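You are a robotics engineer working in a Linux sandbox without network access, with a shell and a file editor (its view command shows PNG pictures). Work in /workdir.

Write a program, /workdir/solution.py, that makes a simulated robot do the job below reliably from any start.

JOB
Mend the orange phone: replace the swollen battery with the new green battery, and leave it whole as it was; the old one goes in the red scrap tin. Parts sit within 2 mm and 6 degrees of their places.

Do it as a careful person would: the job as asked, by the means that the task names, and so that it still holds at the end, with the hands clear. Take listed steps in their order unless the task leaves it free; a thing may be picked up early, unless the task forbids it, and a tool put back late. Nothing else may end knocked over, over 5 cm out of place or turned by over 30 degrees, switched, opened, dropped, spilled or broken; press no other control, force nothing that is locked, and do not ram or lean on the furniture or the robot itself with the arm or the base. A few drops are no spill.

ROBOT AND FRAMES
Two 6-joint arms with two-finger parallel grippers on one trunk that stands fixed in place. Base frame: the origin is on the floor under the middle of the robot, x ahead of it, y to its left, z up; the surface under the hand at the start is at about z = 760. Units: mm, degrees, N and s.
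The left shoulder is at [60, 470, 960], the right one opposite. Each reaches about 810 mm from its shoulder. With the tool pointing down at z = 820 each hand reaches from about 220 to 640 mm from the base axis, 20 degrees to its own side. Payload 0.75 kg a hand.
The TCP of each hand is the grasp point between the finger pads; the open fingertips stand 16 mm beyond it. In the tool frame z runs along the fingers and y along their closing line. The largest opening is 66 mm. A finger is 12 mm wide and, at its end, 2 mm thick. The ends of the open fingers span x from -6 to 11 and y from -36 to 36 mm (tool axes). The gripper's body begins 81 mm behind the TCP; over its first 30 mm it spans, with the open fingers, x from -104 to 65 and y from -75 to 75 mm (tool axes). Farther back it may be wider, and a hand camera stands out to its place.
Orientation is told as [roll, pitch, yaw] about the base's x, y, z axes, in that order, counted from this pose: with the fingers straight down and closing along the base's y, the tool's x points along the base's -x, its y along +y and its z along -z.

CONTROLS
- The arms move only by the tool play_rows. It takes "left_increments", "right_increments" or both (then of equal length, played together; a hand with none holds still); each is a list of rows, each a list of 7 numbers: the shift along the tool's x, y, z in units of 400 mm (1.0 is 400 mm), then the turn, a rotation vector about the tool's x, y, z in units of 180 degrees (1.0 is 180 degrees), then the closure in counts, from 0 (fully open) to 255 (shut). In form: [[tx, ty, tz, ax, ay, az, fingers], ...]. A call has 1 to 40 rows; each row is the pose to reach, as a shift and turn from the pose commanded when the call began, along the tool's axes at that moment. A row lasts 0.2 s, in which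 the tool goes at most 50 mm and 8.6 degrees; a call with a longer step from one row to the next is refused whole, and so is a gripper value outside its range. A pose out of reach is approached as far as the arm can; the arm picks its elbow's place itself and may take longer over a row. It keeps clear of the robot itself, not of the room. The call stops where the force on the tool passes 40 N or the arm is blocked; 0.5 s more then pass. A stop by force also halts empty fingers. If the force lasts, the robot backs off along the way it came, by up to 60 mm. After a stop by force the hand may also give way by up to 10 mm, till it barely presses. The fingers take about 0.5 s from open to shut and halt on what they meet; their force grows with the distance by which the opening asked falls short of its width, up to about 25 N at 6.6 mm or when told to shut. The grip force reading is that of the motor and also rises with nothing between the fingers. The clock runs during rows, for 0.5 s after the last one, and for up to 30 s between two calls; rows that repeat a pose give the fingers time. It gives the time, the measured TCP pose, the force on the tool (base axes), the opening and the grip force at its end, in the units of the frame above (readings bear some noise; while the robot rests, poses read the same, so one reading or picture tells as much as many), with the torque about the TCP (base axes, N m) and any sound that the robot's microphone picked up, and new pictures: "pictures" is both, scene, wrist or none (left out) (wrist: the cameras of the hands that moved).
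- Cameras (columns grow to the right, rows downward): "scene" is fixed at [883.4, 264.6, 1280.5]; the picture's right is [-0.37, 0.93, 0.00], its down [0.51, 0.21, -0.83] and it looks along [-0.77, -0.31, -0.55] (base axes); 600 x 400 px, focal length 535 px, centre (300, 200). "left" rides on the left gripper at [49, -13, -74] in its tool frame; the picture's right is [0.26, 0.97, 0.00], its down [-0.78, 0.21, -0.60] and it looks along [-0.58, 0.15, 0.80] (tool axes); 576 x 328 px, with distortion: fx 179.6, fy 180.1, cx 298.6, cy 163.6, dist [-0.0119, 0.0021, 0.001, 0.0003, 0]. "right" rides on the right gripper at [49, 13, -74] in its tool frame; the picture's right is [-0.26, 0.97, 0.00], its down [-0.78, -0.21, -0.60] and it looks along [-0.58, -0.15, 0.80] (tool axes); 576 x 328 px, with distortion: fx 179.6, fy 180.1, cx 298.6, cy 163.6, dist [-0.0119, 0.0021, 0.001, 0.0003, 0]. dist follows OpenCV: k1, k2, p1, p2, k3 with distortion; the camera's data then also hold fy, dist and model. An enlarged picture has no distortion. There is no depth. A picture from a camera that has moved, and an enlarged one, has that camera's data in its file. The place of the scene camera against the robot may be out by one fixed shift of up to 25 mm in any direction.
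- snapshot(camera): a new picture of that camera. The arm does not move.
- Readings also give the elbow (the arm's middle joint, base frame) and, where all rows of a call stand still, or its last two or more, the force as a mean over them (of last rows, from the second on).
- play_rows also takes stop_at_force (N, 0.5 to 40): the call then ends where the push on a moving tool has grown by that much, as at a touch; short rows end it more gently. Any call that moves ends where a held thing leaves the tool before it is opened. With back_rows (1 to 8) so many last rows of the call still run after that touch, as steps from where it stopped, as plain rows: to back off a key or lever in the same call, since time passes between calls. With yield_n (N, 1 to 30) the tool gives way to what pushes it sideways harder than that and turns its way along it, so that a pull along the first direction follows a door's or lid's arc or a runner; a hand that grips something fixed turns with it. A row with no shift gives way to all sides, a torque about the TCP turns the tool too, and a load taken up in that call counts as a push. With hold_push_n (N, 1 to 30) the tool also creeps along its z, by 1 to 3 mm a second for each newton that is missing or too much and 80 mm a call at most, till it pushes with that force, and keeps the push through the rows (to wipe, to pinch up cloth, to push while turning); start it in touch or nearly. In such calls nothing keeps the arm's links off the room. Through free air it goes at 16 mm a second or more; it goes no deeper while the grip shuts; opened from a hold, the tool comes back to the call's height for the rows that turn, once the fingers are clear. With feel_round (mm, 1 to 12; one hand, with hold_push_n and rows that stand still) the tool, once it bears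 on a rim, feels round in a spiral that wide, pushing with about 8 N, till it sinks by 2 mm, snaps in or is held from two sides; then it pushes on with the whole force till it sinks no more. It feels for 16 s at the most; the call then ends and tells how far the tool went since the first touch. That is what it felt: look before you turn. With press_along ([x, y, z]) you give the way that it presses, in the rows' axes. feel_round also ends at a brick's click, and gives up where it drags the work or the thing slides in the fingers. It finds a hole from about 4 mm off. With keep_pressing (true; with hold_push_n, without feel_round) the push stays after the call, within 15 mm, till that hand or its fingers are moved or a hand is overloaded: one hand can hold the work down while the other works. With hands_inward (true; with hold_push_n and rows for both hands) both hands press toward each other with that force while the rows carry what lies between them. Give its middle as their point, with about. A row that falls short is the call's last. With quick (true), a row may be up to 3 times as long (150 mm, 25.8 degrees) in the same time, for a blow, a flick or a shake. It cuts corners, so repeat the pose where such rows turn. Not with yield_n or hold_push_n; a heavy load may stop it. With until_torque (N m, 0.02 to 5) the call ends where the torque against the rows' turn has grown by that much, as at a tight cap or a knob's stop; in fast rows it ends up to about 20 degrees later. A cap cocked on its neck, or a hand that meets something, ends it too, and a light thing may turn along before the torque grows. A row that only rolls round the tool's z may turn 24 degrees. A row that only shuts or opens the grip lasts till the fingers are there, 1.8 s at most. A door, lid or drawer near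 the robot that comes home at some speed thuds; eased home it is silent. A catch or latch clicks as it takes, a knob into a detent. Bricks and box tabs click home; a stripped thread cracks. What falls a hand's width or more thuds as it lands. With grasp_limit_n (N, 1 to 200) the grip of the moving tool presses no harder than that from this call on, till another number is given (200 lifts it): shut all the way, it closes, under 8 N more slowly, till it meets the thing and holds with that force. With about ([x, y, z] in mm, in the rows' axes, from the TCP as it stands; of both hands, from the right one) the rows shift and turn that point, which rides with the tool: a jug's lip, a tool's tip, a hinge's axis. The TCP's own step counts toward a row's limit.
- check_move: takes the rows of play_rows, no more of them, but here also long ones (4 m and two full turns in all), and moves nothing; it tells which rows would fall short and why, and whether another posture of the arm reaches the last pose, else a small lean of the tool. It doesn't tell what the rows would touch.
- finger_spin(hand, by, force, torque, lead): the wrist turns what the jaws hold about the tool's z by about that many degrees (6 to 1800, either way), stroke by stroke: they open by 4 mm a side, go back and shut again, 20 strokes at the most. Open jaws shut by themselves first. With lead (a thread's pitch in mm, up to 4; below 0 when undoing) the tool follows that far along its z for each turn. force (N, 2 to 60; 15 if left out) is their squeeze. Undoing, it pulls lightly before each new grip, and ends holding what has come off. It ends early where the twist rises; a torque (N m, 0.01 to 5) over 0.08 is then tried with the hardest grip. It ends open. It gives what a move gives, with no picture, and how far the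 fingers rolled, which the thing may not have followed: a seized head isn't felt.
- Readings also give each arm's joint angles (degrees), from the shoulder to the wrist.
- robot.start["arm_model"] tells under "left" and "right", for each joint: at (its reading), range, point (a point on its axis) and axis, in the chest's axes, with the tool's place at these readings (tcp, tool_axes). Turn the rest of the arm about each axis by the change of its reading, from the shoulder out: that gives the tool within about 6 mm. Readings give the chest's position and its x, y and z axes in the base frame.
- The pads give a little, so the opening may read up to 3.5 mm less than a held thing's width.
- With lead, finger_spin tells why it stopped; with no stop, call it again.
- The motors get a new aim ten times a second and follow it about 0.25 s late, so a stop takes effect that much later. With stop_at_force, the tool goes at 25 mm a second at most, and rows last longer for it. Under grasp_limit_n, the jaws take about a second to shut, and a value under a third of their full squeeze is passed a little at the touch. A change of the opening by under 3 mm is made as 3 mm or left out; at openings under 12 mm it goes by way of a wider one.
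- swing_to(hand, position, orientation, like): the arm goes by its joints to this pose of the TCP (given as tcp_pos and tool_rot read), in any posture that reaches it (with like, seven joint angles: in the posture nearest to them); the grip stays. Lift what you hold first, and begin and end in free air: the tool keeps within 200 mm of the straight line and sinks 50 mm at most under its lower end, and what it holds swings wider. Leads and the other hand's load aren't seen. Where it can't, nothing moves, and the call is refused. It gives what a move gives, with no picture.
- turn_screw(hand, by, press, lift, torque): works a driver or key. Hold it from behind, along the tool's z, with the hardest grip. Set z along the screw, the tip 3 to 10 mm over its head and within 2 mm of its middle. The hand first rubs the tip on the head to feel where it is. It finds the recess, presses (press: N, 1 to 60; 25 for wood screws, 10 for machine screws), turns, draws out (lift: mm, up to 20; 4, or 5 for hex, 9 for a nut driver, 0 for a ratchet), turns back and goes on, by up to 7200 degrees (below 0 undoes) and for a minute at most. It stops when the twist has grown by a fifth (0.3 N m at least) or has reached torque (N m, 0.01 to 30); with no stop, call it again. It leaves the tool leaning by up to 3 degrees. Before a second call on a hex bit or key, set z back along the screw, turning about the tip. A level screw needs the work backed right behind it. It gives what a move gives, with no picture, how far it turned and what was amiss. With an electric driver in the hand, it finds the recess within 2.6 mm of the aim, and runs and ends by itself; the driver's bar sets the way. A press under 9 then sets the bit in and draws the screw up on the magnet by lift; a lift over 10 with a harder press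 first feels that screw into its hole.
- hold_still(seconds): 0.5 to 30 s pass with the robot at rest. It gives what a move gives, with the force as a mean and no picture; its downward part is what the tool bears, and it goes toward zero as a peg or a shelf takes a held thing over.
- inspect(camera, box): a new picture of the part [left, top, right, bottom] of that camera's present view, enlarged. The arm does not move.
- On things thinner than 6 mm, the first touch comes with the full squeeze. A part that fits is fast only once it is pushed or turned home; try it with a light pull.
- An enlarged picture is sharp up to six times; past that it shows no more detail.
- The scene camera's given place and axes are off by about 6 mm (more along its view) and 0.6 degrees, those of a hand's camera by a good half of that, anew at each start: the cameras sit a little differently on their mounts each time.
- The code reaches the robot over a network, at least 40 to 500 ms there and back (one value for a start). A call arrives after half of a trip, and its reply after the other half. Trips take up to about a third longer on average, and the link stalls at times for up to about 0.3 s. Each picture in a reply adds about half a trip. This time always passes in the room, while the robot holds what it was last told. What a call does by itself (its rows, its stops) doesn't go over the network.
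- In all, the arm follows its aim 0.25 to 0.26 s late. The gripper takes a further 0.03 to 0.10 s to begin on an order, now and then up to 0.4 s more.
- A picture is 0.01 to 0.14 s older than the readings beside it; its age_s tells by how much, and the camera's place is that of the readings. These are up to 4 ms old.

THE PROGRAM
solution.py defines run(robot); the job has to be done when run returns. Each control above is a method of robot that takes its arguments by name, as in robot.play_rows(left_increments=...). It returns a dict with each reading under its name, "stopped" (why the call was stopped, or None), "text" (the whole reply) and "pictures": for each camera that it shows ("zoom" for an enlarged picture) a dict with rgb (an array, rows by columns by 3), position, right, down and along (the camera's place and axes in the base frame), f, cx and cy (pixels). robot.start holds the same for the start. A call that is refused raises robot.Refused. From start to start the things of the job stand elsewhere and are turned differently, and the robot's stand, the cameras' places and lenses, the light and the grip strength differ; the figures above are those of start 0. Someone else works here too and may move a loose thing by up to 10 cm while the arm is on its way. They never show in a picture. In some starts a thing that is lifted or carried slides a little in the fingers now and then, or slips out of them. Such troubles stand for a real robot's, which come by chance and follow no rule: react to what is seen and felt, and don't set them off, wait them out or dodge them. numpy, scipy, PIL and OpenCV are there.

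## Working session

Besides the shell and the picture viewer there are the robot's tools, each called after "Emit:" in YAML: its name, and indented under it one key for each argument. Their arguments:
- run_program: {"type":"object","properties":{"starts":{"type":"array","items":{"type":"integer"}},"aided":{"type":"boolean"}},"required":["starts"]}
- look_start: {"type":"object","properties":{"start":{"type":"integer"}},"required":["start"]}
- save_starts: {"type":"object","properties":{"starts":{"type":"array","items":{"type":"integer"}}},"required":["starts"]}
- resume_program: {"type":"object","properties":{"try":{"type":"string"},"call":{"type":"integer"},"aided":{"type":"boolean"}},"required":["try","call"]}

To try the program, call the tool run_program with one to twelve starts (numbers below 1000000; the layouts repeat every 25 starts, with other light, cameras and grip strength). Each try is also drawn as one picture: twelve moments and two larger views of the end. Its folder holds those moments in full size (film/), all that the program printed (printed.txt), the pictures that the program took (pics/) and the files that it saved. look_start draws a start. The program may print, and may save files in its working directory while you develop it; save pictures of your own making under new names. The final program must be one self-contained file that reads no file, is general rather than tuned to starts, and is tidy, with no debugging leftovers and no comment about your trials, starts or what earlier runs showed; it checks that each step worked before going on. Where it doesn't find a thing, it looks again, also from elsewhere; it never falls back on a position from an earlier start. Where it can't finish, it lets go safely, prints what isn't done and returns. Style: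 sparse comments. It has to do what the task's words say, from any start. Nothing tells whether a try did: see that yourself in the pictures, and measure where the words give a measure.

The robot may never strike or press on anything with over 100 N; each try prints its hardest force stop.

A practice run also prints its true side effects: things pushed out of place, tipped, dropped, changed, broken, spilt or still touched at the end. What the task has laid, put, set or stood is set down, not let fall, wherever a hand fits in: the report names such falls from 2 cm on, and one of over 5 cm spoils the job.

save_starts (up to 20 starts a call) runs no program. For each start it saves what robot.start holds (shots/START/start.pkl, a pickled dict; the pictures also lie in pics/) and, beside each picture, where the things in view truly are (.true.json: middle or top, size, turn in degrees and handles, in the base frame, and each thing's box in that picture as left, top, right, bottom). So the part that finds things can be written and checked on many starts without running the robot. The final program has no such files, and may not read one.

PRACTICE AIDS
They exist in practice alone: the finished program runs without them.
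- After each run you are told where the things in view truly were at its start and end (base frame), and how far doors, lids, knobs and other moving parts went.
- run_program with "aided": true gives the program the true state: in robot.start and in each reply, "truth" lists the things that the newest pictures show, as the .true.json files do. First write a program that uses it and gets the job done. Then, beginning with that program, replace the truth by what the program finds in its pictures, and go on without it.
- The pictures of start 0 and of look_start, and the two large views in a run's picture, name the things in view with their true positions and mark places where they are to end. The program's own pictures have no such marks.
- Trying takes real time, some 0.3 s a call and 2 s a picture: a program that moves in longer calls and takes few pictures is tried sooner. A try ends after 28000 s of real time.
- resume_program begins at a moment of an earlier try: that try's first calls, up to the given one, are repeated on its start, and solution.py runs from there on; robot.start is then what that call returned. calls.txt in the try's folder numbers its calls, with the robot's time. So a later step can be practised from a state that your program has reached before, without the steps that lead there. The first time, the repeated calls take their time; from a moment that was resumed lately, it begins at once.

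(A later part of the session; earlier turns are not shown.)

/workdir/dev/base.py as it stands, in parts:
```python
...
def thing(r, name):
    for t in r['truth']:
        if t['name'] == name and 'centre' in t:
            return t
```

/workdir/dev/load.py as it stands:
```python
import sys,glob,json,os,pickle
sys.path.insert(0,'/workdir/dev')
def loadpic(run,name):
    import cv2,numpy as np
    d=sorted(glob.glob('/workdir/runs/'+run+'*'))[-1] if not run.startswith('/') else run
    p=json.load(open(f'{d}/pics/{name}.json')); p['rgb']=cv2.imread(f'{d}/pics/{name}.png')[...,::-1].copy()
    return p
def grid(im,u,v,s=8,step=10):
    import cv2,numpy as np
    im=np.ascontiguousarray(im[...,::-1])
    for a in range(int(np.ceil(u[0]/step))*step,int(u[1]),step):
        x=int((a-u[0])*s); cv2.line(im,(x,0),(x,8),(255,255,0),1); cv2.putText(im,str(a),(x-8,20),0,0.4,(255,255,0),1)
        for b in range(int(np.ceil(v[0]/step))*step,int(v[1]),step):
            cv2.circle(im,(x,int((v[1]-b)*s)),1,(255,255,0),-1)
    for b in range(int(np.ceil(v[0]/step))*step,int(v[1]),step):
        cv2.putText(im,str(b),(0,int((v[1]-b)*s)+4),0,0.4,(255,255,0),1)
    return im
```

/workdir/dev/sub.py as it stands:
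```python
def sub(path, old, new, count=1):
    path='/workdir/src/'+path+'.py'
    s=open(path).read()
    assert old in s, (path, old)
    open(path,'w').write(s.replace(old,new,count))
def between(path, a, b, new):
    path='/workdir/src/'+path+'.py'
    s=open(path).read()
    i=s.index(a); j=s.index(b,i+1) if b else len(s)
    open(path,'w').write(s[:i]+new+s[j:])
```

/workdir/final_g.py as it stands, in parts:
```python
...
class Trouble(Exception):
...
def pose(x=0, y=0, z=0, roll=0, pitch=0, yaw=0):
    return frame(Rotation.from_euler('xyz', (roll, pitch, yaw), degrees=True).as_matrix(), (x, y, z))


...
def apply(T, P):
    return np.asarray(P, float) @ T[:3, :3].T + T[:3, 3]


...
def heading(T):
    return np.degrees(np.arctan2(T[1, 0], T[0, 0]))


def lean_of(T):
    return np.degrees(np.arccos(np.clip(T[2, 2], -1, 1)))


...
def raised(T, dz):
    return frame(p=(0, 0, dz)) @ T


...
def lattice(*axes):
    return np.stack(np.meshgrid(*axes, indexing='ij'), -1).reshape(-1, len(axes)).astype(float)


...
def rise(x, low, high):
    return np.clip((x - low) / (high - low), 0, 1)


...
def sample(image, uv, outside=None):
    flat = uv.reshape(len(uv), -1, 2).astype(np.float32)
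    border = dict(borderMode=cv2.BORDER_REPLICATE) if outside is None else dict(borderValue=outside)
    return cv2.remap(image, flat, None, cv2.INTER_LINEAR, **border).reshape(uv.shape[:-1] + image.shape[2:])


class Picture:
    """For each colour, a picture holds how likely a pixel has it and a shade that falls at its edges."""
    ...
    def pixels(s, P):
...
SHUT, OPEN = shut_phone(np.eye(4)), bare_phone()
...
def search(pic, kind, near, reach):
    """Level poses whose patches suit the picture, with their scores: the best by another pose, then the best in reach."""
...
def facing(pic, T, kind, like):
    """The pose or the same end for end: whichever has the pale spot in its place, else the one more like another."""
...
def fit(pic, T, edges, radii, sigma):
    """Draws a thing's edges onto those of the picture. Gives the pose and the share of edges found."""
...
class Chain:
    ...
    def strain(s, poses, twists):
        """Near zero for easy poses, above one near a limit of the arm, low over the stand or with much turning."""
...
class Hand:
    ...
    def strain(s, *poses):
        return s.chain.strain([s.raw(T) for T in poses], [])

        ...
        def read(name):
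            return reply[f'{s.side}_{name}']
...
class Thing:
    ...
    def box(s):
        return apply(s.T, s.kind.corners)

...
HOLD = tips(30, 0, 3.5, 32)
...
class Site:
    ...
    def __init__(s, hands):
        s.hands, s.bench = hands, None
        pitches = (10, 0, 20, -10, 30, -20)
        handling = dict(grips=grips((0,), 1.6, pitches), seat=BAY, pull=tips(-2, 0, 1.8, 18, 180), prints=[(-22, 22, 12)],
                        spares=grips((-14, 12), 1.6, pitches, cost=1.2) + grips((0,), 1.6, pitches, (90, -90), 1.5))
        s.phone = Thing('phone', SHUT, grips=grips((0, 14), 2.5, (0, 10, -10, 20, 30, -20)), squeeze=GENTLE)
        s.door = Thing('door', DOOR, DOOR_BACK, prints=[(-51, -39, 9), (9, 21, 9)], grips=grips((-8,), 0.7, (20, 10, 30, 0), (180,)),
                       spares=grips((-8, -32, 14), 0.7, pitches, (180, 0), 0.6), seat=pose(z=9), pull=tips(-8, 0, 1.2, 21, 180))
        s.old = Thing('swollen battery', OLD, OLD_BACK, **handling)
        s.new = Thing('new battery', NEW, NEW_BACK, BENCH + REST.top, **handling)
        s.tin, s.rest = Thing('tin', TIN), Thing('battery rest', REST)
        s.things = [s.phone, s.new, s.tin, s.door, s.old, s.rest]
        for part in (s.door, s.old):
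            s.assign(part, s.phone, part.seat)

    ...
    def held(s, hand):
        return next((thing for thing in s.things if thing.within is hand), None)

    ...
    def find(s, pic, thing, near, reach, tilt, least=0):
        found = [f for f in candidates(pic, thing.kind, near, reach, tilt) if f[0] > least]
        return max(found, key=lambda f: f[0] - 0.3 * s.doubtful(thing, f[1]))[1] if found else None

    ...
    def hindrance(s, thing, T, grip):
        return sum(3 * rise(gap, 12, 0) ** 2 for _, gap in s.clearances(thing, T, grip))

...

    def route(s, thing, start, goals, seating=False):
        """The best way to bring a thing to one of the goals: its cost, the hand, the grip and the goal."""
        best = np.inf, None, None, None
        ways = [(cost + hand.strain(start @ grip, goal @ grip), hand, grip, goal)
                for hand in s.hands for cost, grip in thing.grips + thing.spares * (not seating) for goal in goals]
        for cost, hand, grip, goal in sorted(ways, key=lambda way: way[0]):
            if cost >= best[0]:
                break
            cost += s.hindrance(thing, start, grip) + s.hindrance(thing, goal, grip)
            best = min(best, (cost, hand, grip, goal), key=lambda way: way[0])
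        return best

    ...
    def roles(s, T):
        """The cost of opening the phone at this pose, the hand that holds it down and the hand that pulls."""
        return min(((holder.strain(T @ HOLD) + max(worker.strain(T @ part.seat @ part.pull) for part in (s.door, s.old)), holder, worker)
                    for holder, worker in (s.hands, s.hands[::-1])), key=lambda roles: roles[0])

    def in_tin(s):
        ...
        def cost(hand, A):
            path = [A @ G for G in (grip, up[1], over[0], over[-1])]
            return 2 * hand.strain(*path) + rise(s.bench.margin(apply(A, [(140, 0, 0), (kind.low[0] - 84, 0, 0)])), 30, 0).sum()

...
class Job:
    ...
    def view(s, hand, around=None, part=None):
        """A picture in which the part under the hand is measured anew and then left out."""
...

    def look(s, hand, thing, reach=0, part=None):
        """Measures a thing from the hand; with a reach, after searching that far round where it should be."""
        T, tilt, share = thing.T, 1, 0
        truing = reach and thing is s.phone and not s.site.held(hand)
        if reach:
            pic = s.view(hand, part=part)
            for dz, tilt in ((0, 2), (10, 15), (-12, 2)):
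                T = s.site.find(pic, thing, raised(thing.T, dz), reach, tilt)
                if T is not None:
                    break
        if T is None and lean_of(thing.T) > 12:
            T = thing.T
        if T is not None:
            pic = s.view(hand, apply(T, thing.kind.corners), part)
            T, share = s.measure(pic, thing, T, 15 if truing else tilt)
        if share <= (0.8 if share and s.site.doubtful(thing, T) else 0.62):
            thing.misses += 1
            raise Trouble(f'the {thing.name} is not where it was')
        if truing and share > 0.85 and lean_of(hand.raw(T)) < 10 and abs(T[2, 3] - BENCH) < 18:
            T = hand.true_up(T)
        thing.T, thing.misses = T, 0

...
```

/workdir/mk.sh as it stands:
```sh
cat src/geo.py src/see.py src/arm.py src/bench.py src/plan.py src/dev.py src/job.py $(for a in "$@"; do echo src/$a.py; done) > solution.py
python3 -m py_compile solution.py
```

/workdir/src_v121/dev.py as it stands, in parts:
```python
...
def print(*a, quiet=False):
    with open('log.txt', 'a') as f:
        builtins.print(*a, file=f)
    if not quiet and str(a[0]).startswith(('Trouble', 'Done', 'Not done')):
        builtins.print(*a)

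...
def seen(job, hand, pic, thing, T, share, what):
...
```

View /workdir/pics/chk309.png

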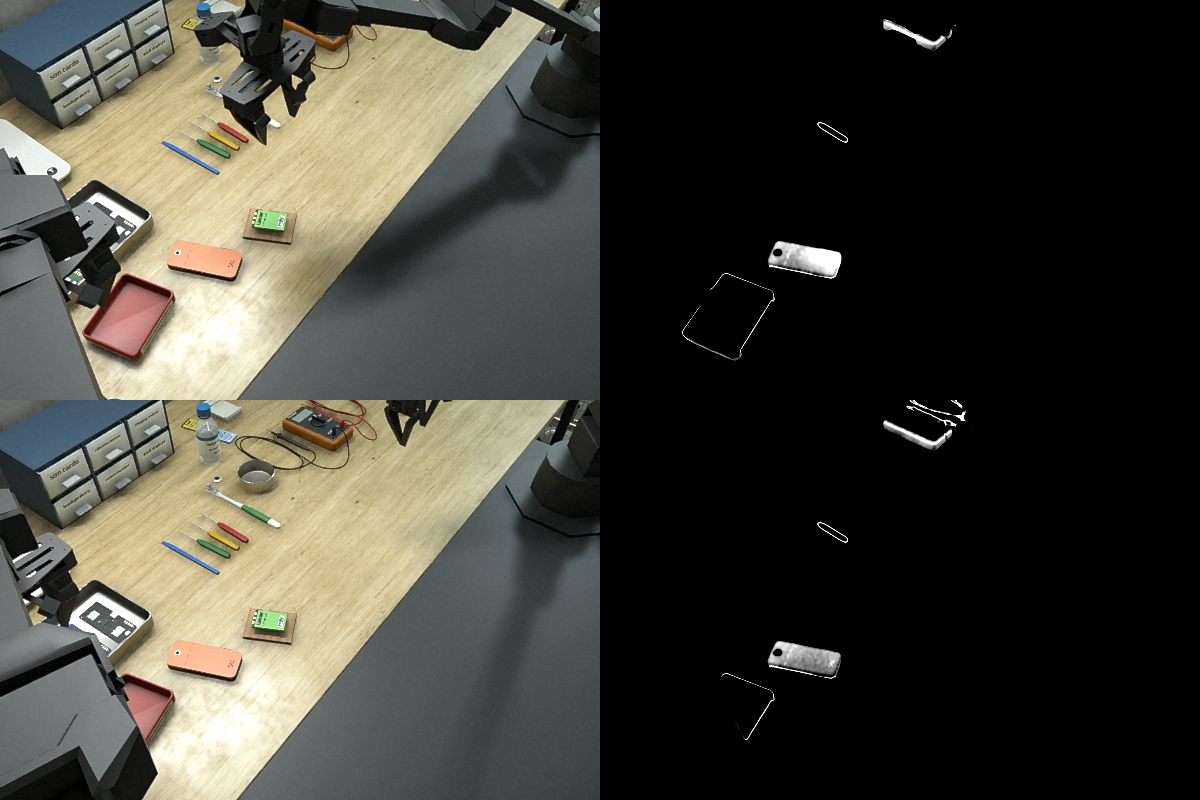

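```bash
cd /workdir && cat > /tmp/d309b.py <<'E'
import sys
sys.path.insert(0,'dev')
from load import *
exec(''.join(open(f'src/{n}.py').read() for n in 'geo see arm bench plan'.split()))
np.set_printoptions(suppress=True,precision=2)
tiles=[]
for name in ['014_left','029_left','043_left']:
    pic=Picture(loadpic('121_start309',name))
    near=pose(389,183,760,yaw=25)
    for sc,T in search(pic,SHUT,near,130):
        T1=facing(pic, fit(pic, T, SHUT.edges, (6, 4, 3), (20,20,10,3,3,10))[0], SHUT, near)
        T2,sh=fit(pic,T1,SHUT.edges,(4,3),(20,20,10,3,3,10))
        print(name,round(sc,2),T[:3,3],heading(T),'->',T2[:3,3],round(heading(T2)),round(sh,2))
    tiles.append(np.hstack([pic.rgb[...,::-1],np.dstack([pic.likely[0]*255]*3)]).astype(np.uint8))
    if name[:3]=='014':
        for y in (20,60,100,120): print(y,[tuple(pic.rgb[y,x].astype(int).tolist()) for x in range(210,340,12)])
cv2.imwrite('pics/chk309.png',np.vstack(tiles))
E
python3 /tmp/d309b.py
```

```text
014_left 0.34 [383. 169. 760.] 35.0 -> [381.33 169.71 759.86] -146 0.06
014_left 0.35 [363. 157. 760.] 45.00000000000001 -> [365.2  159.43 757.57] -133 0.14
014_left 0.35 [353. 155. 760.] 15.000000000000002 -> [353.32 151.78 759.81] -164 0.08
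014_left 0.3 [363. 143. 760.] 75.0 -> [360.24 142.21 759.64] 72 0.15
014_left 0.27 [375. 185. 760.] 80.0 -> [375.05 186.09 759.19] -104 0.13
20 [(253, 253, 255), (250, 250, 250), (218, 182, 148), (254, 205, 147), (255, 181, 120), (252, 150, 91), (237, 135, 79), (225, 123, 64), (216, 117, 58), (204, 114, 61), (142, 124, 90)]
60 [(251, 251, 254), (254, 252, 255), (255, 255, 238), (254, 229, 179), (252, 190, 131), (253, 154, 96), (222, 127, 74), (210, 114, 60), (209, 111, 55), (126, 112, 82), (154, 134, 98)]
100 [(253, 251, 252), (255, 254, 253), (255, 250, 223), (255, 236, 184), (255, 229, 168), (255, 199, 138), (255, 166, 104), (255, 152, 86), (176, 154, 117), (213, 190, 140), (194, 170, 125)]
120 [(72, 56, 41), (58, 42, 30), (78, 47, 31), (255, 229, 173), (249, 216, 155), (255, 211, 143), (255, 189, 113), (255, 173, 102), (222, 194, 145), (214, 189, 134), (195, 172, 121)]
029_left 0.4 [383. 169. 760.] 35.0 -> [380.72 169.19 759.66] -145 0.08
029_left 0.41 [373. 159. 760.] 35.0 -> [380.14 155.69 760.53] -154 0.69
029_left 0.35 [365. 153. 760.] 65.0 -> [363.17 149.76 761.18] 63 0.12
029_left 0.32 [389. 165. 760.] 5.0 -> [388.6  165.56 759.63] 6 0.06
029_left 0.28 [351. 159. 760.] 0.0 -> [348.41 159.39 759.84] 0 0.12
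043_left 0.35 [383. 169. 760.] 35.0 -> [381.39 170.01 759.79] -144 0.08
043_left 0.36 [363. 153. 760.] 35.0 -> [364.78 149.41 759.92] 30 0.12
043_left 0.35 [361. 151. 760.] 65.0 -> [358.97 146.97 759.96] 64 0.14
043_left 0.32 [349. 159. 760.] 5.0 -> [346.09 159.05 759.75] 5 0.11
043_left 0.27 [377. 185. 760.] 80.0 -> [377.06 185.5  759.92] -102 0.11
```

View /workdir/pics/chk309.png

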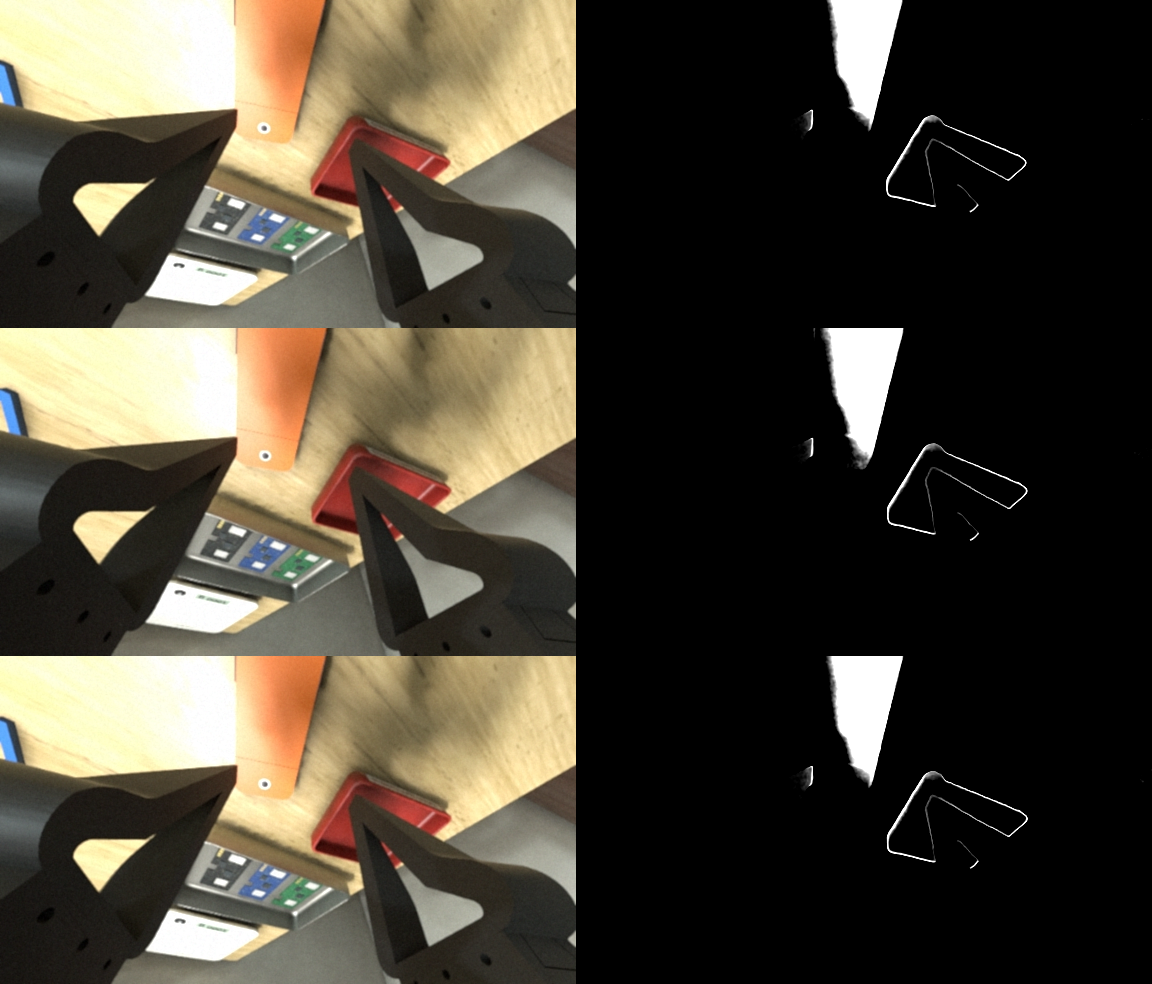

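View /workdir/runs/121_start308/film.png

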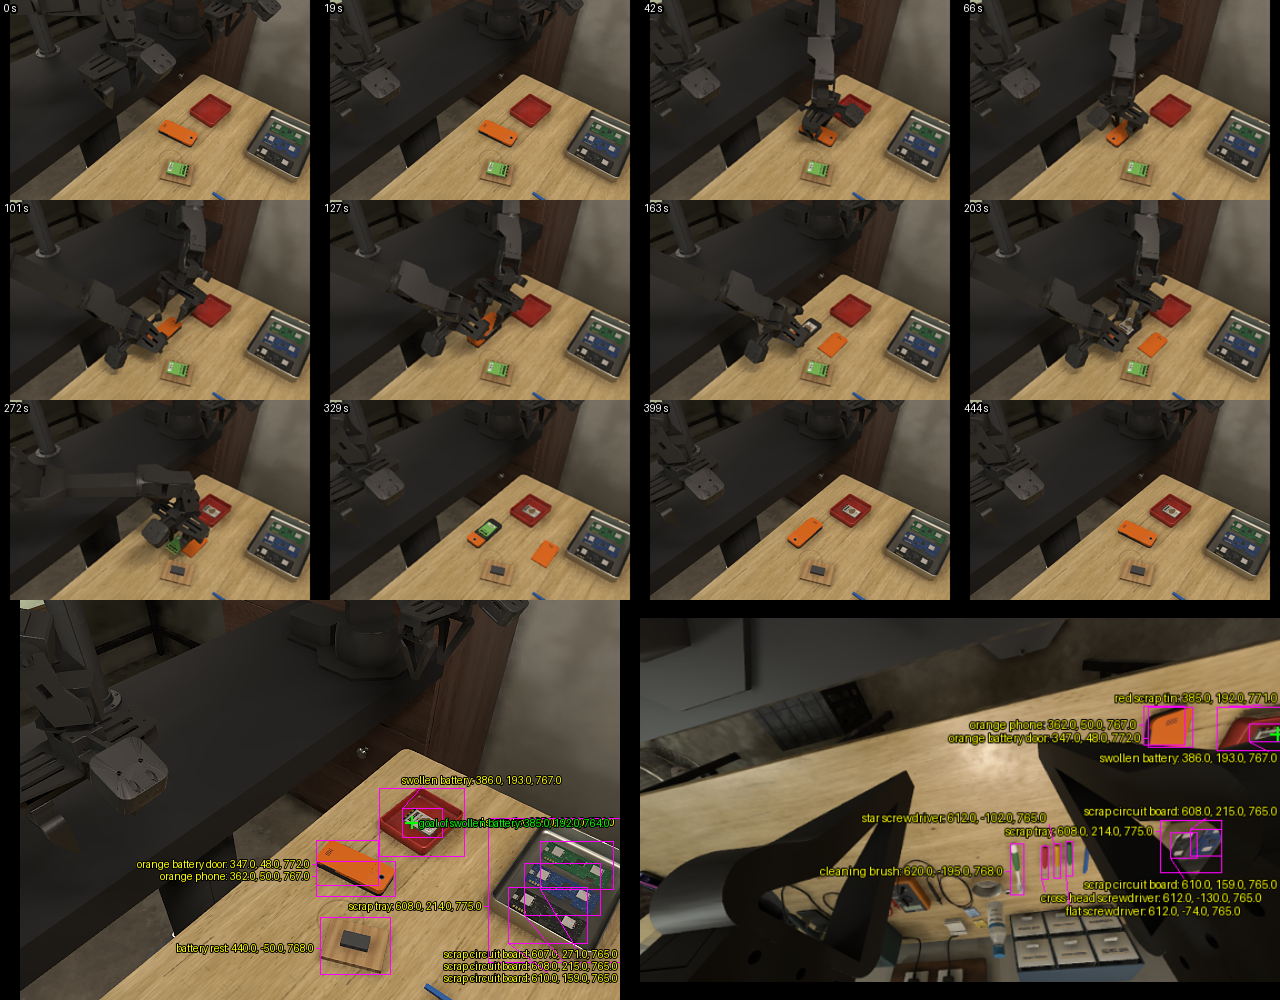

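```bash
cd /workdir && ls runs/121_start308/pics/*.png | xargs -n1 basename | tr '\n' ' '; sed -n 80,200p src/dev.py
```

```text
000_left.png 000_right.png 000_scene.png 005_zoom.png 009_zoom.png 012_scene.png 014_left.png 015_zoom.png 018_scene.png 019_scene.png 020_scene.png 023_left.png 024_zoom.png 026_zoom.png 032_zoom.png 035_zoom.png 039_zoom.png 055_left.png 056_zoom.png 061_right.png 062_zoom.png 065_zoom.png 070_zoom.png 072_zoom.png 077_left.png 078_zoom.png 081_zoom.png 088_zoom.png 091_zoom.png 106_zoom.png 115_left.png 116_zoom.png 119_scene.png 120_scene.png 122_right.png 123_zoom.png 126_zoom.png 137_zoom.png 139_zoom.png 145_left.png 146_zoom.png 149_zoom.png 153_zoom.png 155_zoom.png 167_left.png 168_zoom.png 171_zoom.png 182_left.png 183_zoom.png 184_left.png 185_zoom.png 188_scene.png 190_right.png 191_zoom.png 193_zoom.png 201_zoom.png 203_zoom.png 206_right.png 207_zoom.png 215_zoom.png 222_zoom.png 231_zoom.png 239_zoom.png 241_scene.png 243_left.png 244_zoom.png 246_zoom.png 250_scene.png 252_left.png 253_zoom.png 256_zoom.png 262_zoom.png 265_zoom.png 268_left.png 269_zoom.png 276_zoom.png 285_zoom.png 294_zoom.png 302_zoom.png 304_scene.png 306_left.png 307_zoom.png 310_zoom.png 318_zoom.png 320_zoom.png 324_zoom.png 333_left.png 334_zoom.png         robot = Counted(robot, n)
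        robot.truth = {**truth, **robot.truth}
        u = pickle.Unpickler(f)
        u.persistent_load = lambda k: robot if k == 'robot' else globals()[k]
        return robot, u.load()

def draw(pic, name, z=1.5):
    im = cv2.resize(pic.rgb[..., ::-1].astype(np.uint8), None, fx=z, fy=z, interpolation=cv2.INTER_CUBIC)
    L = getattr(pic, 'last', None)
    if L:
        for p, o, sh, r in zip(L['uv'], L['ok'], L['shown'], L['res']):
            c = (255, 0, 0) if not sh else (0, 255, 0) if o and abs(r) < 0.6 else (0, 255, 255) if o and abs(r) < 1.2 else (0, 0, 255)
            cv2.circle(im, tuple(int(x) for x in np.clip((p + 0.5) * z, -9999, 9999)), 1, c, -1)
    cv2.imwrite(name + '.jpg', im)



def seen(job, hand, pic, thing, T, share, what):
    n = job.robot.n
    key = {'swollen battery': 'old', 'new battery': 'new'}.get(thing.name, thing.name)
    side = hand.side if hand else ''
    share = np.round(share, 2).tolist()
    if T is None:
        note(f'#{n}', side, what, key, 'NOT FOUND', share)
    elif hand:
        note(f'#{n}', side, what, key, 'at', rel(T), 'tip', reltip(inv(T) @ hand.T), share)
    elif moved(T, thing.T):
        note(f'#{n}', what, key, 'MOVED to', rel(T), 'from', rel(thing.T), share)
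    if hand:
        draw(pic, f'fit{n:03d}_{key}_{what}', 1)
    kind = next((k for k in 'OPEN DOOR NEW OLD TIN REST NEW_BACK OLD_BACK DOOR_BACK'.split() if globals()[k] is thing.kind), 'SHUT')
    with open('looks.pkl', 'ab') as f:
        pickle.dump(dict(n=n, side=side, what=what, kind=kind, place=pic.place, hidden=cv2.imencode('.png', pic.hidden.astype(np.uint8))[1],
                         expected=thing.T, T=T, share=share, truth={k: dict(v) for k, v in job.robot.truth.items()}, hand=hand and hand.T), f)

def troubled(job):
    print(f'   at call {job.robot.n}', [(h.side, h.T[:3, 3], h.opening, h.force) for h in job.hands])
    if job.robot.truth: job.robot.show()

def begin(job, name):
    print(f'== {name}  (call {job.robot.n}, t {job.robot.t})')
    if job.robot.truth: job.robot.show()
    save('step' + name.split()[0] + name.split()[-1], job.robot, job)
```

```bash
cd /workdir && python3 -c "
import cv2,numpy as np
d='runs/121_start308/pics/'
ref=cv2.imread(d+'000_scene.png',0).astype(np.float32)[215:365,470:600]
for n in ['012','018','119','188','241','250','304']:
    a=cv2.imread(d+n+'_scene.png',0).astype(np.float32)[215:365,470:600]
    print(n,np.round(cv2.phaseCorrelate(ref,a)[0],2), np.abs(a/a.mean()-ref/ref.mean()).mean().round(3))
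ims=[cv2.resize(cv2.imread(d+n+'.png'),(576,340)) for n in ['241_scene','250_scene','243_left','246_zoom','252_left','262_zoom']]
cv2.imwrite('pics/chk308.png',np.vstack([np.hstack(ims[i:i+2]) for i in range(0,6,2)]))
"
```

```text
012 [0.5  0.01] 0.01
018 [0.49 0.02] 0.01
119 [0.48 0.02] 0.01
188 [0.5  0.01] 0.01
241 [0.48 0.01] 0.01
250 [0.49 0.02] 0.01
304 [ 0.24 -1.97] 0.156
```

View /workdir/pics/chk308.png

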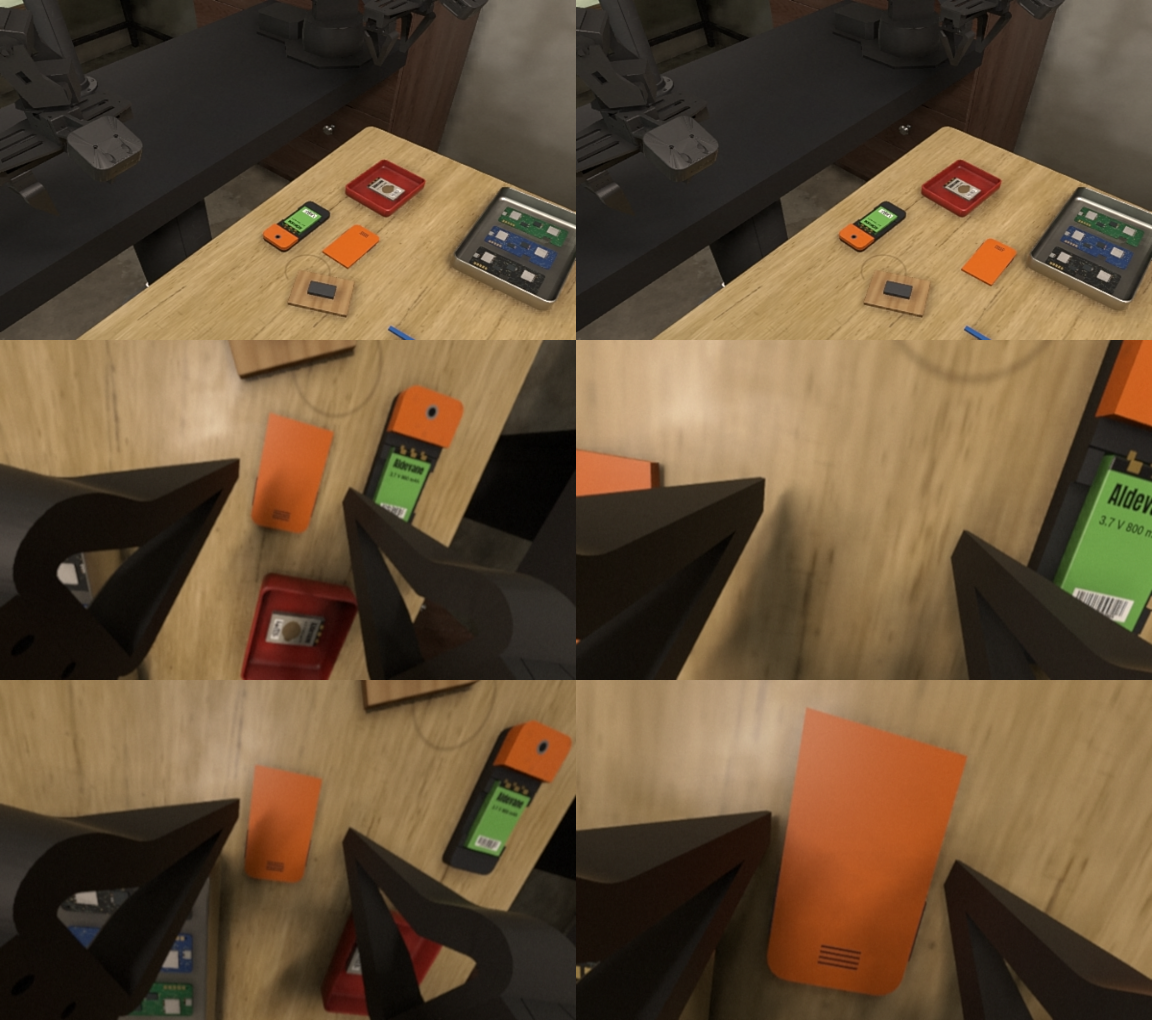

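```bash
cd /workdir && cat > /tmp/expo.py <<'E'
import sys
sys.path.insert(0,'dev')
from load import *
exec(''.join(open(f'src/{n}.py').read() for n in 'geo see arm bench plan'.split()))
np.set_printoptions(suppress=True,precision=2,linewidth=200)
for d in sorted(glob.glob('runs/121_*')):
    P=[os.path.basename(p)[:-4] for p in sorted(glob.glob(d+'/pics/*.png'))]
    out=[];clip=[]
    for a,b in zip(P,P[1:]):
        if a[4:] in('left','right') and 'zoom' in b and int(b[:3])==int(a[:3])+1:
            w=Picture(loadpic('/workdir/'+d,a)); z=loadpic('/workdir/'+d,b)
            Z=Picture(z)
            uv=lattice(np.arange(10,z['rgb'].shape[1]-10,8),np.arange(10,z['rgb'].shape[0]-10,8))
            X=apply(Z.place,np.c_[(uv-(z['cx'],z['cy']))/z['f'],np.ones(len(uv))]*100)
            out.append(np.median(sample(Z.rgb,uv[None]).sum(-1)/(1+sample(w.rgb,w.pixels(X)[None]).sum(-1))))
            clip.append((Z.rgb[...,0]>250).mean())
    print(d,np.array(out),np.max(clip,initial=0).round(2))
E
python3 /tmp/expo.py
```

```text
runs/121_start302 [1.06 0.79 0.78 0.84 0.91 1.   0.91 0.95 1.08 1.27 0.97 0.93 0.88 1.02 0.95 0.83 0.85] 0.0
runs/121_start303 [0.99 0.96 0.91 1.02 0.93 0.99 0.89 1.05 0.93 0.86 0.92 0.87 0.85 1.04 1.03 0.88 1.03] 0.0
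runs/121_start304 [0.94 1.12 0.97 0.98 0.9  0.9  0.94 0.97 1.05 0.89 1.   0.94 1.08 0.86 0.97 0.92] 0.01
runs/121_start305 [0.88 0.85 1.   1.07 0.82 1.02 1.   0.98 0.93 0.82 0.86 1.04 1.03 0.96 0.89 0.87 1.  ] 0.0
runs/121_start306 [0.88 0.96 0.86 1.01 1.   0.9  0.98 0.92 1.05 0.91 0.99 1.05 0.98 0.99 0.97 0.93 0.99] 0.01
runs/121_start307 [0.97 1.02 0.89 0.85 0.96 1.05 0.87 0.86 1.01 0.91 0.92 0.88 1.07 0.9  1.02 0.92 0.89 0.81 1.02] 0.0
runs/121_start308 [0.96 0.97 1.02 0.99 1.05 1.04 1.   1.03 1.03 1.12 1.1  0.94 0.81 1.05 1.16 1.13 0.98 1.22] 0.11
runs/121_start309 [] 0.0
runs/121_start310 [0.99 1.02 1.06 0.95 0.9  1.05 1.03 1.01 0.99 1.06 1.   0.87 0.84 0.93 0.8  0.95 0.92] 0.0
runs/121_start311 [0.87 0.96 0.98 0.85 0.89 0.79 0.87 0.81 0.87 0.86 0.9  0.81 0.85 0.97 0.89 0.9  0.9  0.92] 0.02
runs/121_start312 [0.98 1.11 1.07 0.89 0.98 0.91 1.07 1.05 0.98 1.06 1.08 1.08 0.94 0.92 0.92 0.88 1.05] 0.0
runs/121_start313 [0.91 0.97 0.9  0.95 0.99 0.96 0.85 0.86 0.89 0.96 0.88 0.92 0.87 0.91 0.98 0.93 0.95] 0.01
```

```bash
cd /workdir && cat > /tmp/ed.py <<'E'
exec(open('/workdir/dev/sub.py').read())
sub('job','''    def look(s, hand, thing, reach=0, part=None):
        """Measures a thing from the hand; with a reach, after searching that far round where it should be."""
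        T, tilt, share = thing.T, 1, 0
        truing = reach and thing is s.phone and not s.site.held(hand)
        if reach:
            pic = s.view(hand, part=part)
            for dz, tilt in ((0, 2), (10, 15), (-12, 2)):
                T = s.site.find(pic, thing, raised(thing.T, dz), reach, tilt)
                if T is not None:
                    break
            seen(s, hand, pic, thing, T, pic.found, 'wide')  #DEV
        if T is None and lean_of(thing.T) > 12:
            T = thing.T
        if T is not None:
''','''    def seek(s, hand, thing, reach, part):
        """Searches a hand's view, then an enlarged part of it, which is exposed anew. Gives a pose or None, and its likely tilt."""
        for around in (None, thing.box()):
            pic = s.view(hand, around, part)
            for dz, tilt in ((0, 2), (10, 15), (-12, 2)):
                T = s.site.find(pic, thing, raised(thing.T, dz), reach if around is None else min(reach, 40), tilt)
                if T is not None:
                    seen(s, hand, pic, thing, T, pic.found, 'wide')  #DEV
                    return T, tilt
            seen(s, hand, pic, thing, T, pic.found, 'wide')  #DEV
        return thing.T if lean_of(thing.T) > 12 else None, tilt

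    def look(s, hand, thing, reach=0, part=None):
        """Measures a thing from the hand; with a reach, after searching that far round where it should be."""
        T, tilt = s.seek(hand, thing, reach, part) if reach else (thing.T, 1)
        truing, share = reach and thing is s.phone and not s.site.held(hand), 0
        if T is not None:
''')
sub('job','''            thing.misses += 1
            raise Trouble(f'the {thing.name} is not where it was')''','''            thing.misses += 1
            s.site.blind_spots.append((hand.T @ hand.mount)[:2, 3])
            raise Trouble(f'the {thing.name} is not where it was')''')
sub('plan','''        s.hands, s.bench = hands, None
''','''        s.hands, s.bench, s.blind_spots = hands, None, []
''')
sub('plan','''    def route(s, thing, start, goals, seating=False):''','''    def blindness(s, hand, T):
        """Grows with each look that failed from about where this pose puts the hand's camera."""
        return sum(rise(np.linalg.norm((T @ hand.mount)[:2, 3] - spot), 80, 20) for spot in s.blind_spots)

    def route(s, thing, start, goals, seating=False):''')
sub('plan','''            cost += s.hindrance(thing, start, grip) + s.hindrance(thing, goal, grip)
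''','''            cost += sum(s.hindrance(thing, T, grip) + s.blindness(hand, T @ grip) / 2 for T in (start, goal))
''')
sub('plan','''        return min(((holder.strain(T @ HOLD) + max(worker.strain(T @ part.seat @ part.pull) for part in (s.door, s.old)), holder, worker)
                    for holder, worker in (s.hands, s.hands[::-1])), key=lambda roles: roles[0])
''','''        def cost(hand, grip):
            return hand.strain(T @ grip) + s.blindness(hand, T @ grip) / 2

        return min(((cost(holder, HOLD) + max(cost(worker, part.seat @ part.pull) for part in (s.door, s.old)), holder, worker)
                    for holder, worker in (s.hands, s.hands[::-1])), key=lambda roles: roles[0])
''')
E
python3 /tmp/ed.py && sh mk.sh && cat dev/brief.sh
```

```text
# usage: brief.sh RUNGLOB : the telling lines of each log
for d in /workdir/runs/$1*; do echo "#### $(basename $d)"; egrep -h "$2" $d/log.txt | sed 's/  */ /g' | cut -c1-${3:-170}; done
```

Emit:
run_program:
  starts: [309]

```text
start 309: the program ran to its end; ended at 526 s after 357 calls; force stops 0; side effects: none; picture: runs/122_start309/film.png
truly, at the start (base frame, mm): orange phone middle [381.0, 163.0, 767.0], turned -66.0 degrees; new green battery middle [343.0, 48.0, 779.0], turned -62.0 degrees; orange battery door middle [367.0, 157.0, 772.0], turned -66.0 degrees; red scrap tin top [400.0, 299.0, 764.0], turned -75.0 degrees; battery rest middle [343.0, 48.0, 768.0], turned -62.0 degrees; red scrap tin middle [400.0, 299.0, 771.0], turned -75.0 degrees; flat screwdriver middle [562.0, -24.0, 765.0], turned 4.0 degrees; star screwdriver middle [562.0, -52.0, 765.0], turned 1.0 degrees; cross-head screwdriver middle [562.0, -80.0, 765.0], turned -2.0 degrees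; plastic pry tool middle [560.0, 15.0, 762.0], turned 2.0 degrees; cleaning brush middle [570.0, -145.0, 768.0], turned 0.0 degrees; scrap circuit board middle [557.0, 317.0, 765.0], turned -87.0 degrees; scrap circuit board middle [563.0, 205.0, 765.0], turned -87.0 degrees; scrap tray middle [560.0, 260.0, 775.0], turned -87.0 degrees; scrap circuit board middle [560.0, 261.0, 765.0], turned -87.0 degrees; small steel dish middle [600.0, -225.0, 774.0], turned -90.0 degrees
truly, at the end (base frame, mm): orange phone middle [386.0, 163.0, 767.0], turned -66.0 degrees; orange battery door middle [372.0, 157.0, 772.0], turned -65.0 degrees; swollen battery middle [405.0, 300.0, 767.0], turned -45.0 degrees; red scrap tin top [400.0, 299.0, 764.0], turned -75.0 degrees; red scrap tin middle [400.0, 299.0, 771.0], turned -75.0 degrees; scrap circuit board middle [557.0, 317.0, 765.0], turned -87.0 degrees; scrap tray middle [560.0, 260.0, 775.0], turned -87.0 degrees; scrap circuit board middle [560.0, 261.0, 765.0], turned -87.0 degrees; scrap circuit board middle [563.0, 205.0, 765.0], turned -87.0 degrees; black test lead plug middle [545.0, -424.0, 797.0], turned -90.0 degrees; red test lead plug middle [545.0, -456.0, 797.0], turned -90.0 degrees; cleaning brush middle [570.0, -145.0, 768.0], turned 0.0 degrees; kitchen scale tare button middle [714.0, 195.0, 779.0], slid to -0.0 (shut 0.0, open 2.0); small steel dish middle [600.0, -225.0, 774.0], turned -90.0 degrees; battery rest middle [343.0, 48.0, 768.0], turned -62.0 degrees; black test lead middle [610.0, -332.0, 765.0]
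truly, parts that move: kitchen scale tare button slides from 0 (shut) to 2 (open) mm: -0 at the start, -0 to -0 on the way, -0 at the end; multimeter dial turns from 0 (shut) to 100 (open) degrees: 0 at the start, 0 to 0 on the way, 0 at the end
Done.
```

Emit:
save_starts:
  starts: [3000,3001,3002,3003,3004,3005,3006,3007,3008,3009,3010,3011,3012,3013,3014,3015,3016,3017,3018,3019]

```text
shots/3000: start.pkl, pics/000_scene.true.json, pics/000_right.true.json, pics/000_left.true.json
shots/3001: start.pkl, pics/000_scene.true.json, pics/000_right.true.json, pics/000_left.true.json
shots/3002: start.pkl, pics/000_scene.true.json, pics/000_right.true.json, pics/000_left.true.json
shots/3003: start.pkl, pics/000_scene.true.json, pics/000_right.true.json, pics/000_left.true.json
shots/3004: start.pkl, pics/000_scene.true.json, pics/000_right.true.json, pics/000_left.true.json
shots/3005: start.pkl, pics/000_scene.true.json, pics/000_right.true.json, pics/000_left.true.json
shots/3006: start.pkl, pics/000_scene.true.json, pics/000_right.true.json, pics/000_left.true.json
shots/3007: start.pkl, pics/000_scene.true.json, pics/000_right.true.json, pics/000_left.true.json
shots/3008: start.pkl, pics/000_scene.true.json, pics/000_right.true.json, pics/000_left.true.json
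shots/3009: start.pkl, pics/000_scene.true.json, pics/000_right.true.json, pics/000_left.true.json
shots/3010: start.pkl, pics/000_scene.true.json, pics/000_right.true.json, pics/000_left.true.json
shots/3011: start.pkl, pics/000_scene.true.json, pics/000_right.true.json, pics/000_left.true.json
shots/3012: start.pkl, pics/000_scene.true.json, pics/000_right.true.json, pics/000_left.true.json
shots/3013: start.pkl, pics/000_scene.true.json, pics/000_right.true.json, pics/000_left.true.json
shots/3014: start.pkl, pics/000_scene.true.json, pics/000_right.true.json, pics/000_left.true.json
shots/3015: start.pkl, pics/000_scene.true.json, pics/000_right.true.json, pics/000_left.true.json
shots/3016: start.pkl, pics/000_scene.true.json, pics/000_right.true.json, pics/000_left.true.json
shots/3017: start.pkl, pics/000_scene.true.json, pics/000_right.true.json, pics/000_left.true.json
shots/3018: start.pkl, pics/000_scene.true.json, pics/000_right.true.json, pics/000_left.true.json
shots/3019: start.pkl, pics/000_scene.true.json, pics/000_right.true.json, pics/000_left.true.json
```

```bash
cd /workdir && egrep "wide|zoom|held|==|shift|hunt" runs/122_start309/log.txt | sed 's/  */ /g; s/ tip \[[^]]*\]//' | cut -c1-130 | head -100; python3 -c "
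import cv2,glob,numpy as np
P=sorted(glob.glob('runs/122_start309/fit*_wide.jpg'))[:12]
ims=[cv2.resize(cv2.imread(p),(384,219)) for p in P]
cv2.imwrite('pics/chk309.png',np.vstack([np.hstack(ims[i:i+3]) for i in range(0,12,3)]))
"
```

```text
== find the things (call 0, t 0.0)
 #11 left wide phone NOT FOUND []
 #12 left wide phone at [384. 160.8 752.3 -0.9 -0. 26. ] [[0.61, 0.6]]
 #13 left zoom phone at [379.6 157.2 763. -2.7 2.1 26.2] 0.93
 shift [ -6.3 -24.2 0. ]
== take off the door (call 16, t 32.1)
 #19 left wide phone at [377.8 160.8 760.4 0.2 -0.7 26.4] [[0.59, 0.83]]
 #20 left zoom phone at [377.7 160.7 760.2 0.9 -0.8 26.1] 0.9
 #23 left zoom phone at [378.2 159.9 759.8 -0. 0.4 26.2] 0.86
 #33 left zoom phone at [378.3 160.1 759.9 0. 0.5 26.4] 0.91
 #35 left zoom phone at [378.9 160.4 759.9 0.1 0.5 26.4] 0.87
 #38 left held phone at [320.4 -86.8 784.1 0.4 2.2 -50. ] 0.88
 #49 left wide phone NOT FOUND []
 #50 left wide phone at [317.4 -90.1 764.3 -1. 0.7 -50.9] [[0.62, 0.91]]
 #51 left zoom phone at [317.5 -90.2 764.3 -1.3 0.8 -50.9] 0.92
 #54 right wide phone at [323.6 -84.2 762.5 0.4 0.6 -54. ] [[0.95, 0.92]]
 #55 right zoom phone at [323.6 -84.1 762.4 0.5 0.3 -54. ] 1.0
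 #58 right zoom phone at [323.8 -84.7 759.8 -0. -0.1 -54. ] 1.0
 #61 right zoom phone at [323.6 -84.7 759.4 -0. -0. -54. ] 1.0
 #63 right zoom phone at [324.1 -84.2 759.5 0. -0.1 -53.6] 1.0
 #68 left wide phone at [321.8 -90.8 760.9 -0.4 0.2 -49.9] [[0.62, 0.98]]
 #69 left zoom phone at [321.9 -90.8 760.6 -0.4 -0.5 -50. ] 0.98
 #72 left zoom phone at [322. -90.2 760.3 0.1 0.3 -49.9] 0.99
 #77 left zoom phone at [322.2 -91.1 760.4 0.2 0.3 -50. ] 0.97
 #79 left zoom phone at [322.2 -90.9 760.3 0.3 0.3 -50. ] 0.99
 #89 left held door at [362.9 162.2 798.9 0.1 0.3 -20.1] 0.91
 #103 left wide door at [363.5 160.3 756.5 -0.1 -0.7 -20.3] [[0.54, 0.99]]
 #104 left zoom door at [363.3 160.4 756.3 0.2 -1. -20.1] 0.96
== put the swollen battery in the tin (call 106, t 172.0)
 #109 right wide phone at [323.9 -83.1 760.2 0. -0.6 -53.5] [[0.81, 0.94]]
 #110 right zoom phone at [323.8 -83. 760.2 -0.2 -0.7 -53.5] 1.0
 #114 right zoom phone at [323.8 -82.9 759.5 0.1 0.3 -53.5] 1.0
 #123 right zoom phone at [324. -82.9 759. 0.2 0.2 -53.6] 0.99
 #125 right zoom phone at [324.1 -82.9 759.1 0.3 0.1 -53.3] 1.0
 #131 left wide old at [315.5 -82.7 766.4 -0.1 0. -49.6] [[0.6, 0.99], [0.56, 0.76]]
 #132 left zoom old at [315.5 -82.7 765.5 0.1 0.5 -49.8] 1.0
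 #135 left zoom old at [315.4 -82.8 766. 0.2 0.6 -49.7] 1.0
 #144 left zoom old at [314.9 -83.8 765.9 0.3 0.6 -49.7] 1.0
 #146 left zoom old at [315.5 -84.1 765.9 0.4 0.6 -49.8] 1.0
 #156 left held old at [406.8 322.2 801. -0.8 -0.8 15.3] 1.0
 #156 left wide tin at [402.2 300.5 753.1 0.9 0.5 -73.3] [[0.39, 0.99], [0.36, 0.99]]
 #157 left held old at [406.9 322.3 800.2 -0.7 -0.7 15.2] 1.0
 #157 left zoom tin at [402.5 300.2 754.5 0.7 0.5 -72.9] 1.0
 #160 left held old at [404.4 301. 796.5 0.2 0.5 47.1] 1.0
 #172 left wide old at [405. 300.3 757.5 -0.3 -0.4 46.7] [[1.05, 1.0]]
 #173 left zoom old at [404.9 300.4 756.3 -0.6 -1.1 46.9] 1.0
 #174 left wide tin at [399.3 299.7 752.3 0.5 1.5 -73.4] [[0.64, 0.99]]
 #175 left zoom tin at [399.7 298.9 754.4 0. 1.4 -73.1] 0.8
== fit the new battery (call 176, t 276.7)
 #179 right wide new at [340.2 52.5 771.5 0. -0.4 27.2] [[0.98, 0.91]]
 #180 right zoom new at [339.3 52.2 771.7 1.1 -0.9 27.2] 0.9
 #183 right zoom new at [340.2 50.8 772.7 1.5 -0.2 27.1] 0.9
 #191 right zoom new at [340. 50.2 772. 1.7 -0.1 27.2] 0.88
 #193 right zoom new at [340. 50.9 772.7 1.8 -0. 27.2] 0.88
 #196 right held new at [397.2 -52.8 799.8 0.2 0.7 -53.3] 0.93
 #196 right wide phone at [317.9 -79.9 757.1 0.5 1.1 -52.3] [[0.65, 0.95]]
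 #197 right held new at [397.2 -52.7 799.6 0.2 0.8 -53.3] 0.91
 #197 right zoom phone at [317.9 -79.7 757.3 0.8 1.1 -52.2] 0.97
 #204 right held new at [311.1 -73.3 771.4 0.4 1.1 -52.2] 0.91
 #204 right zoom phone at [317.5 -81.7 756.4 0.3 1.2 -52.8] 0.78
 #208 right held new at [311.6 -73.5 767.8 0.4 1.4 -53.1] 0.9
 #208 right zoom phone at [317.5 -81.4 756.4 0.2 1. -52.7] 0.76
 #215 right held new at [312.1 -72.7 763.4 0.6 1.2 -52.6] 0.88
 #215 right zoom phone at [317.6 -78.9 756.2 0.3 1.2 -52.6] 0.77
 #218 right held new at [310.8 -70.5 769.6 0.5 1.5 -52.4] 0.89
 #218 right zoom phone at [317.1 -79.2 756.2 0.2 1. -52.6] 0.77
 #222 right held new at [311.7 -71.4 767.5 0.2 0.6 -52.6] 0.89
 #222 right zoom phone at [317.3 -79.3 756.3 0.2 1.2 -52.6] 0.76
 #233 right held new at [312. -70.4 763.2 0.6 1.3 -52.6] 0.86
 #233 right zoom phone at [317.7 -76.7 756. 0.3 1.3 -52.3] 0.78
 #242 right zoom phone at [315.3 -76.7 756.5 0.2 1. -51.9] 0.9
== refit the door (call 243, t 361.6)
 #246 left wide door at [363. 159.9 756.1 -0. -0.8 -20.1] [[0.25, 0.95]]
 #247 left zoom door at [363. 159.9 756. 0.1 -1. -20.1] 0.99
 #251 left zoom door at [362.8 159.3 755.9 0.3 -1. -20. ] 1.0
 #254 left zoom door at [362.9 159.1 755.8 0.4 -1.1 -20. ] 1.0
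 #256 left zoom door at [364.8 160.5 756.2 0.4 -1.1 -19.7] 0.99
 #259 left held door at [421.3 -48.2 790.9 0.7 0.7 -30. ] 0.98
 #266 left wide door NOT FOUND []
 #267 left wide door at [422.6 -46.8 758.4 0.3 -0.6 -30.5] [[0.95, 1.0]]
 #268 left zoom door at [422.6 -46.7 758.6 0.3 -0.9 -30.4] 1.0
 #271 right wide door at [420. -42.5 757.3 -0. 0.8 -33.2] [[0.96, 1.0]]
 #272 right zoom door at [420.1 -42.5 757.1 0.4 0.9 -33.2] 1.0
 #275 right zoom door at [420.9 -43.4 757. 0.5 1. -33.3] 1.0
 #280 right zoom door at [421. -44. 756.8 0.7 1.1 -33.3] 1.0
 #282 right zoom door at [421.4 -43.1 756.9 0.9 1.2 -33.3] 1.0
 #285 right held door at [393.5 -52. 799.2 0. 0.2 -51.7] 0.97
 #285 right wide phone at [317.6 -78.3 757.4 1.2 0.7 -51.4] [[0.61, 0.86]]
 #286 right held door at [393.5 -52.1 799.1 0. 0.1 -51.7] 0.91
 #286 right zoom phone at [317.7 -78.3 757.5 1.1 0.9 -51.3] 0.97
 #292 right held door at [316.1 -76.4 775.2 1.1 1. -51.5] 0.91
 #292 right zoom phone at [317.7 -80. 756. 1. 0.9 -52.2] 0.95
 #305 right held door at [316.5 -78.9 768.5 0.8 0.9 -52.3] 0.92
 #305 right zoom phone at [316.5 -79. 756.3 1. 0.9 -50.8] 1.0
 #312 right held door at [315.9 -78.7 766.7 0.9 0.9 -50.7] 0.94
 #312 right zoom phone at [315.8 -78.8 756. 1. 0.9 -50.7] 1.0
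 #319 right zoom phone at [315.8 -76.1 756.8 0.9 1. -50.7] 1.0
== put the phone back (call 320, t 475.0)
 #323 left wide phone NOT FOUND []
 #324 left wide phone at [317.2 -81.3 760.4 0.1 0.8 -47.8] [[0.67, 0.92]]
```

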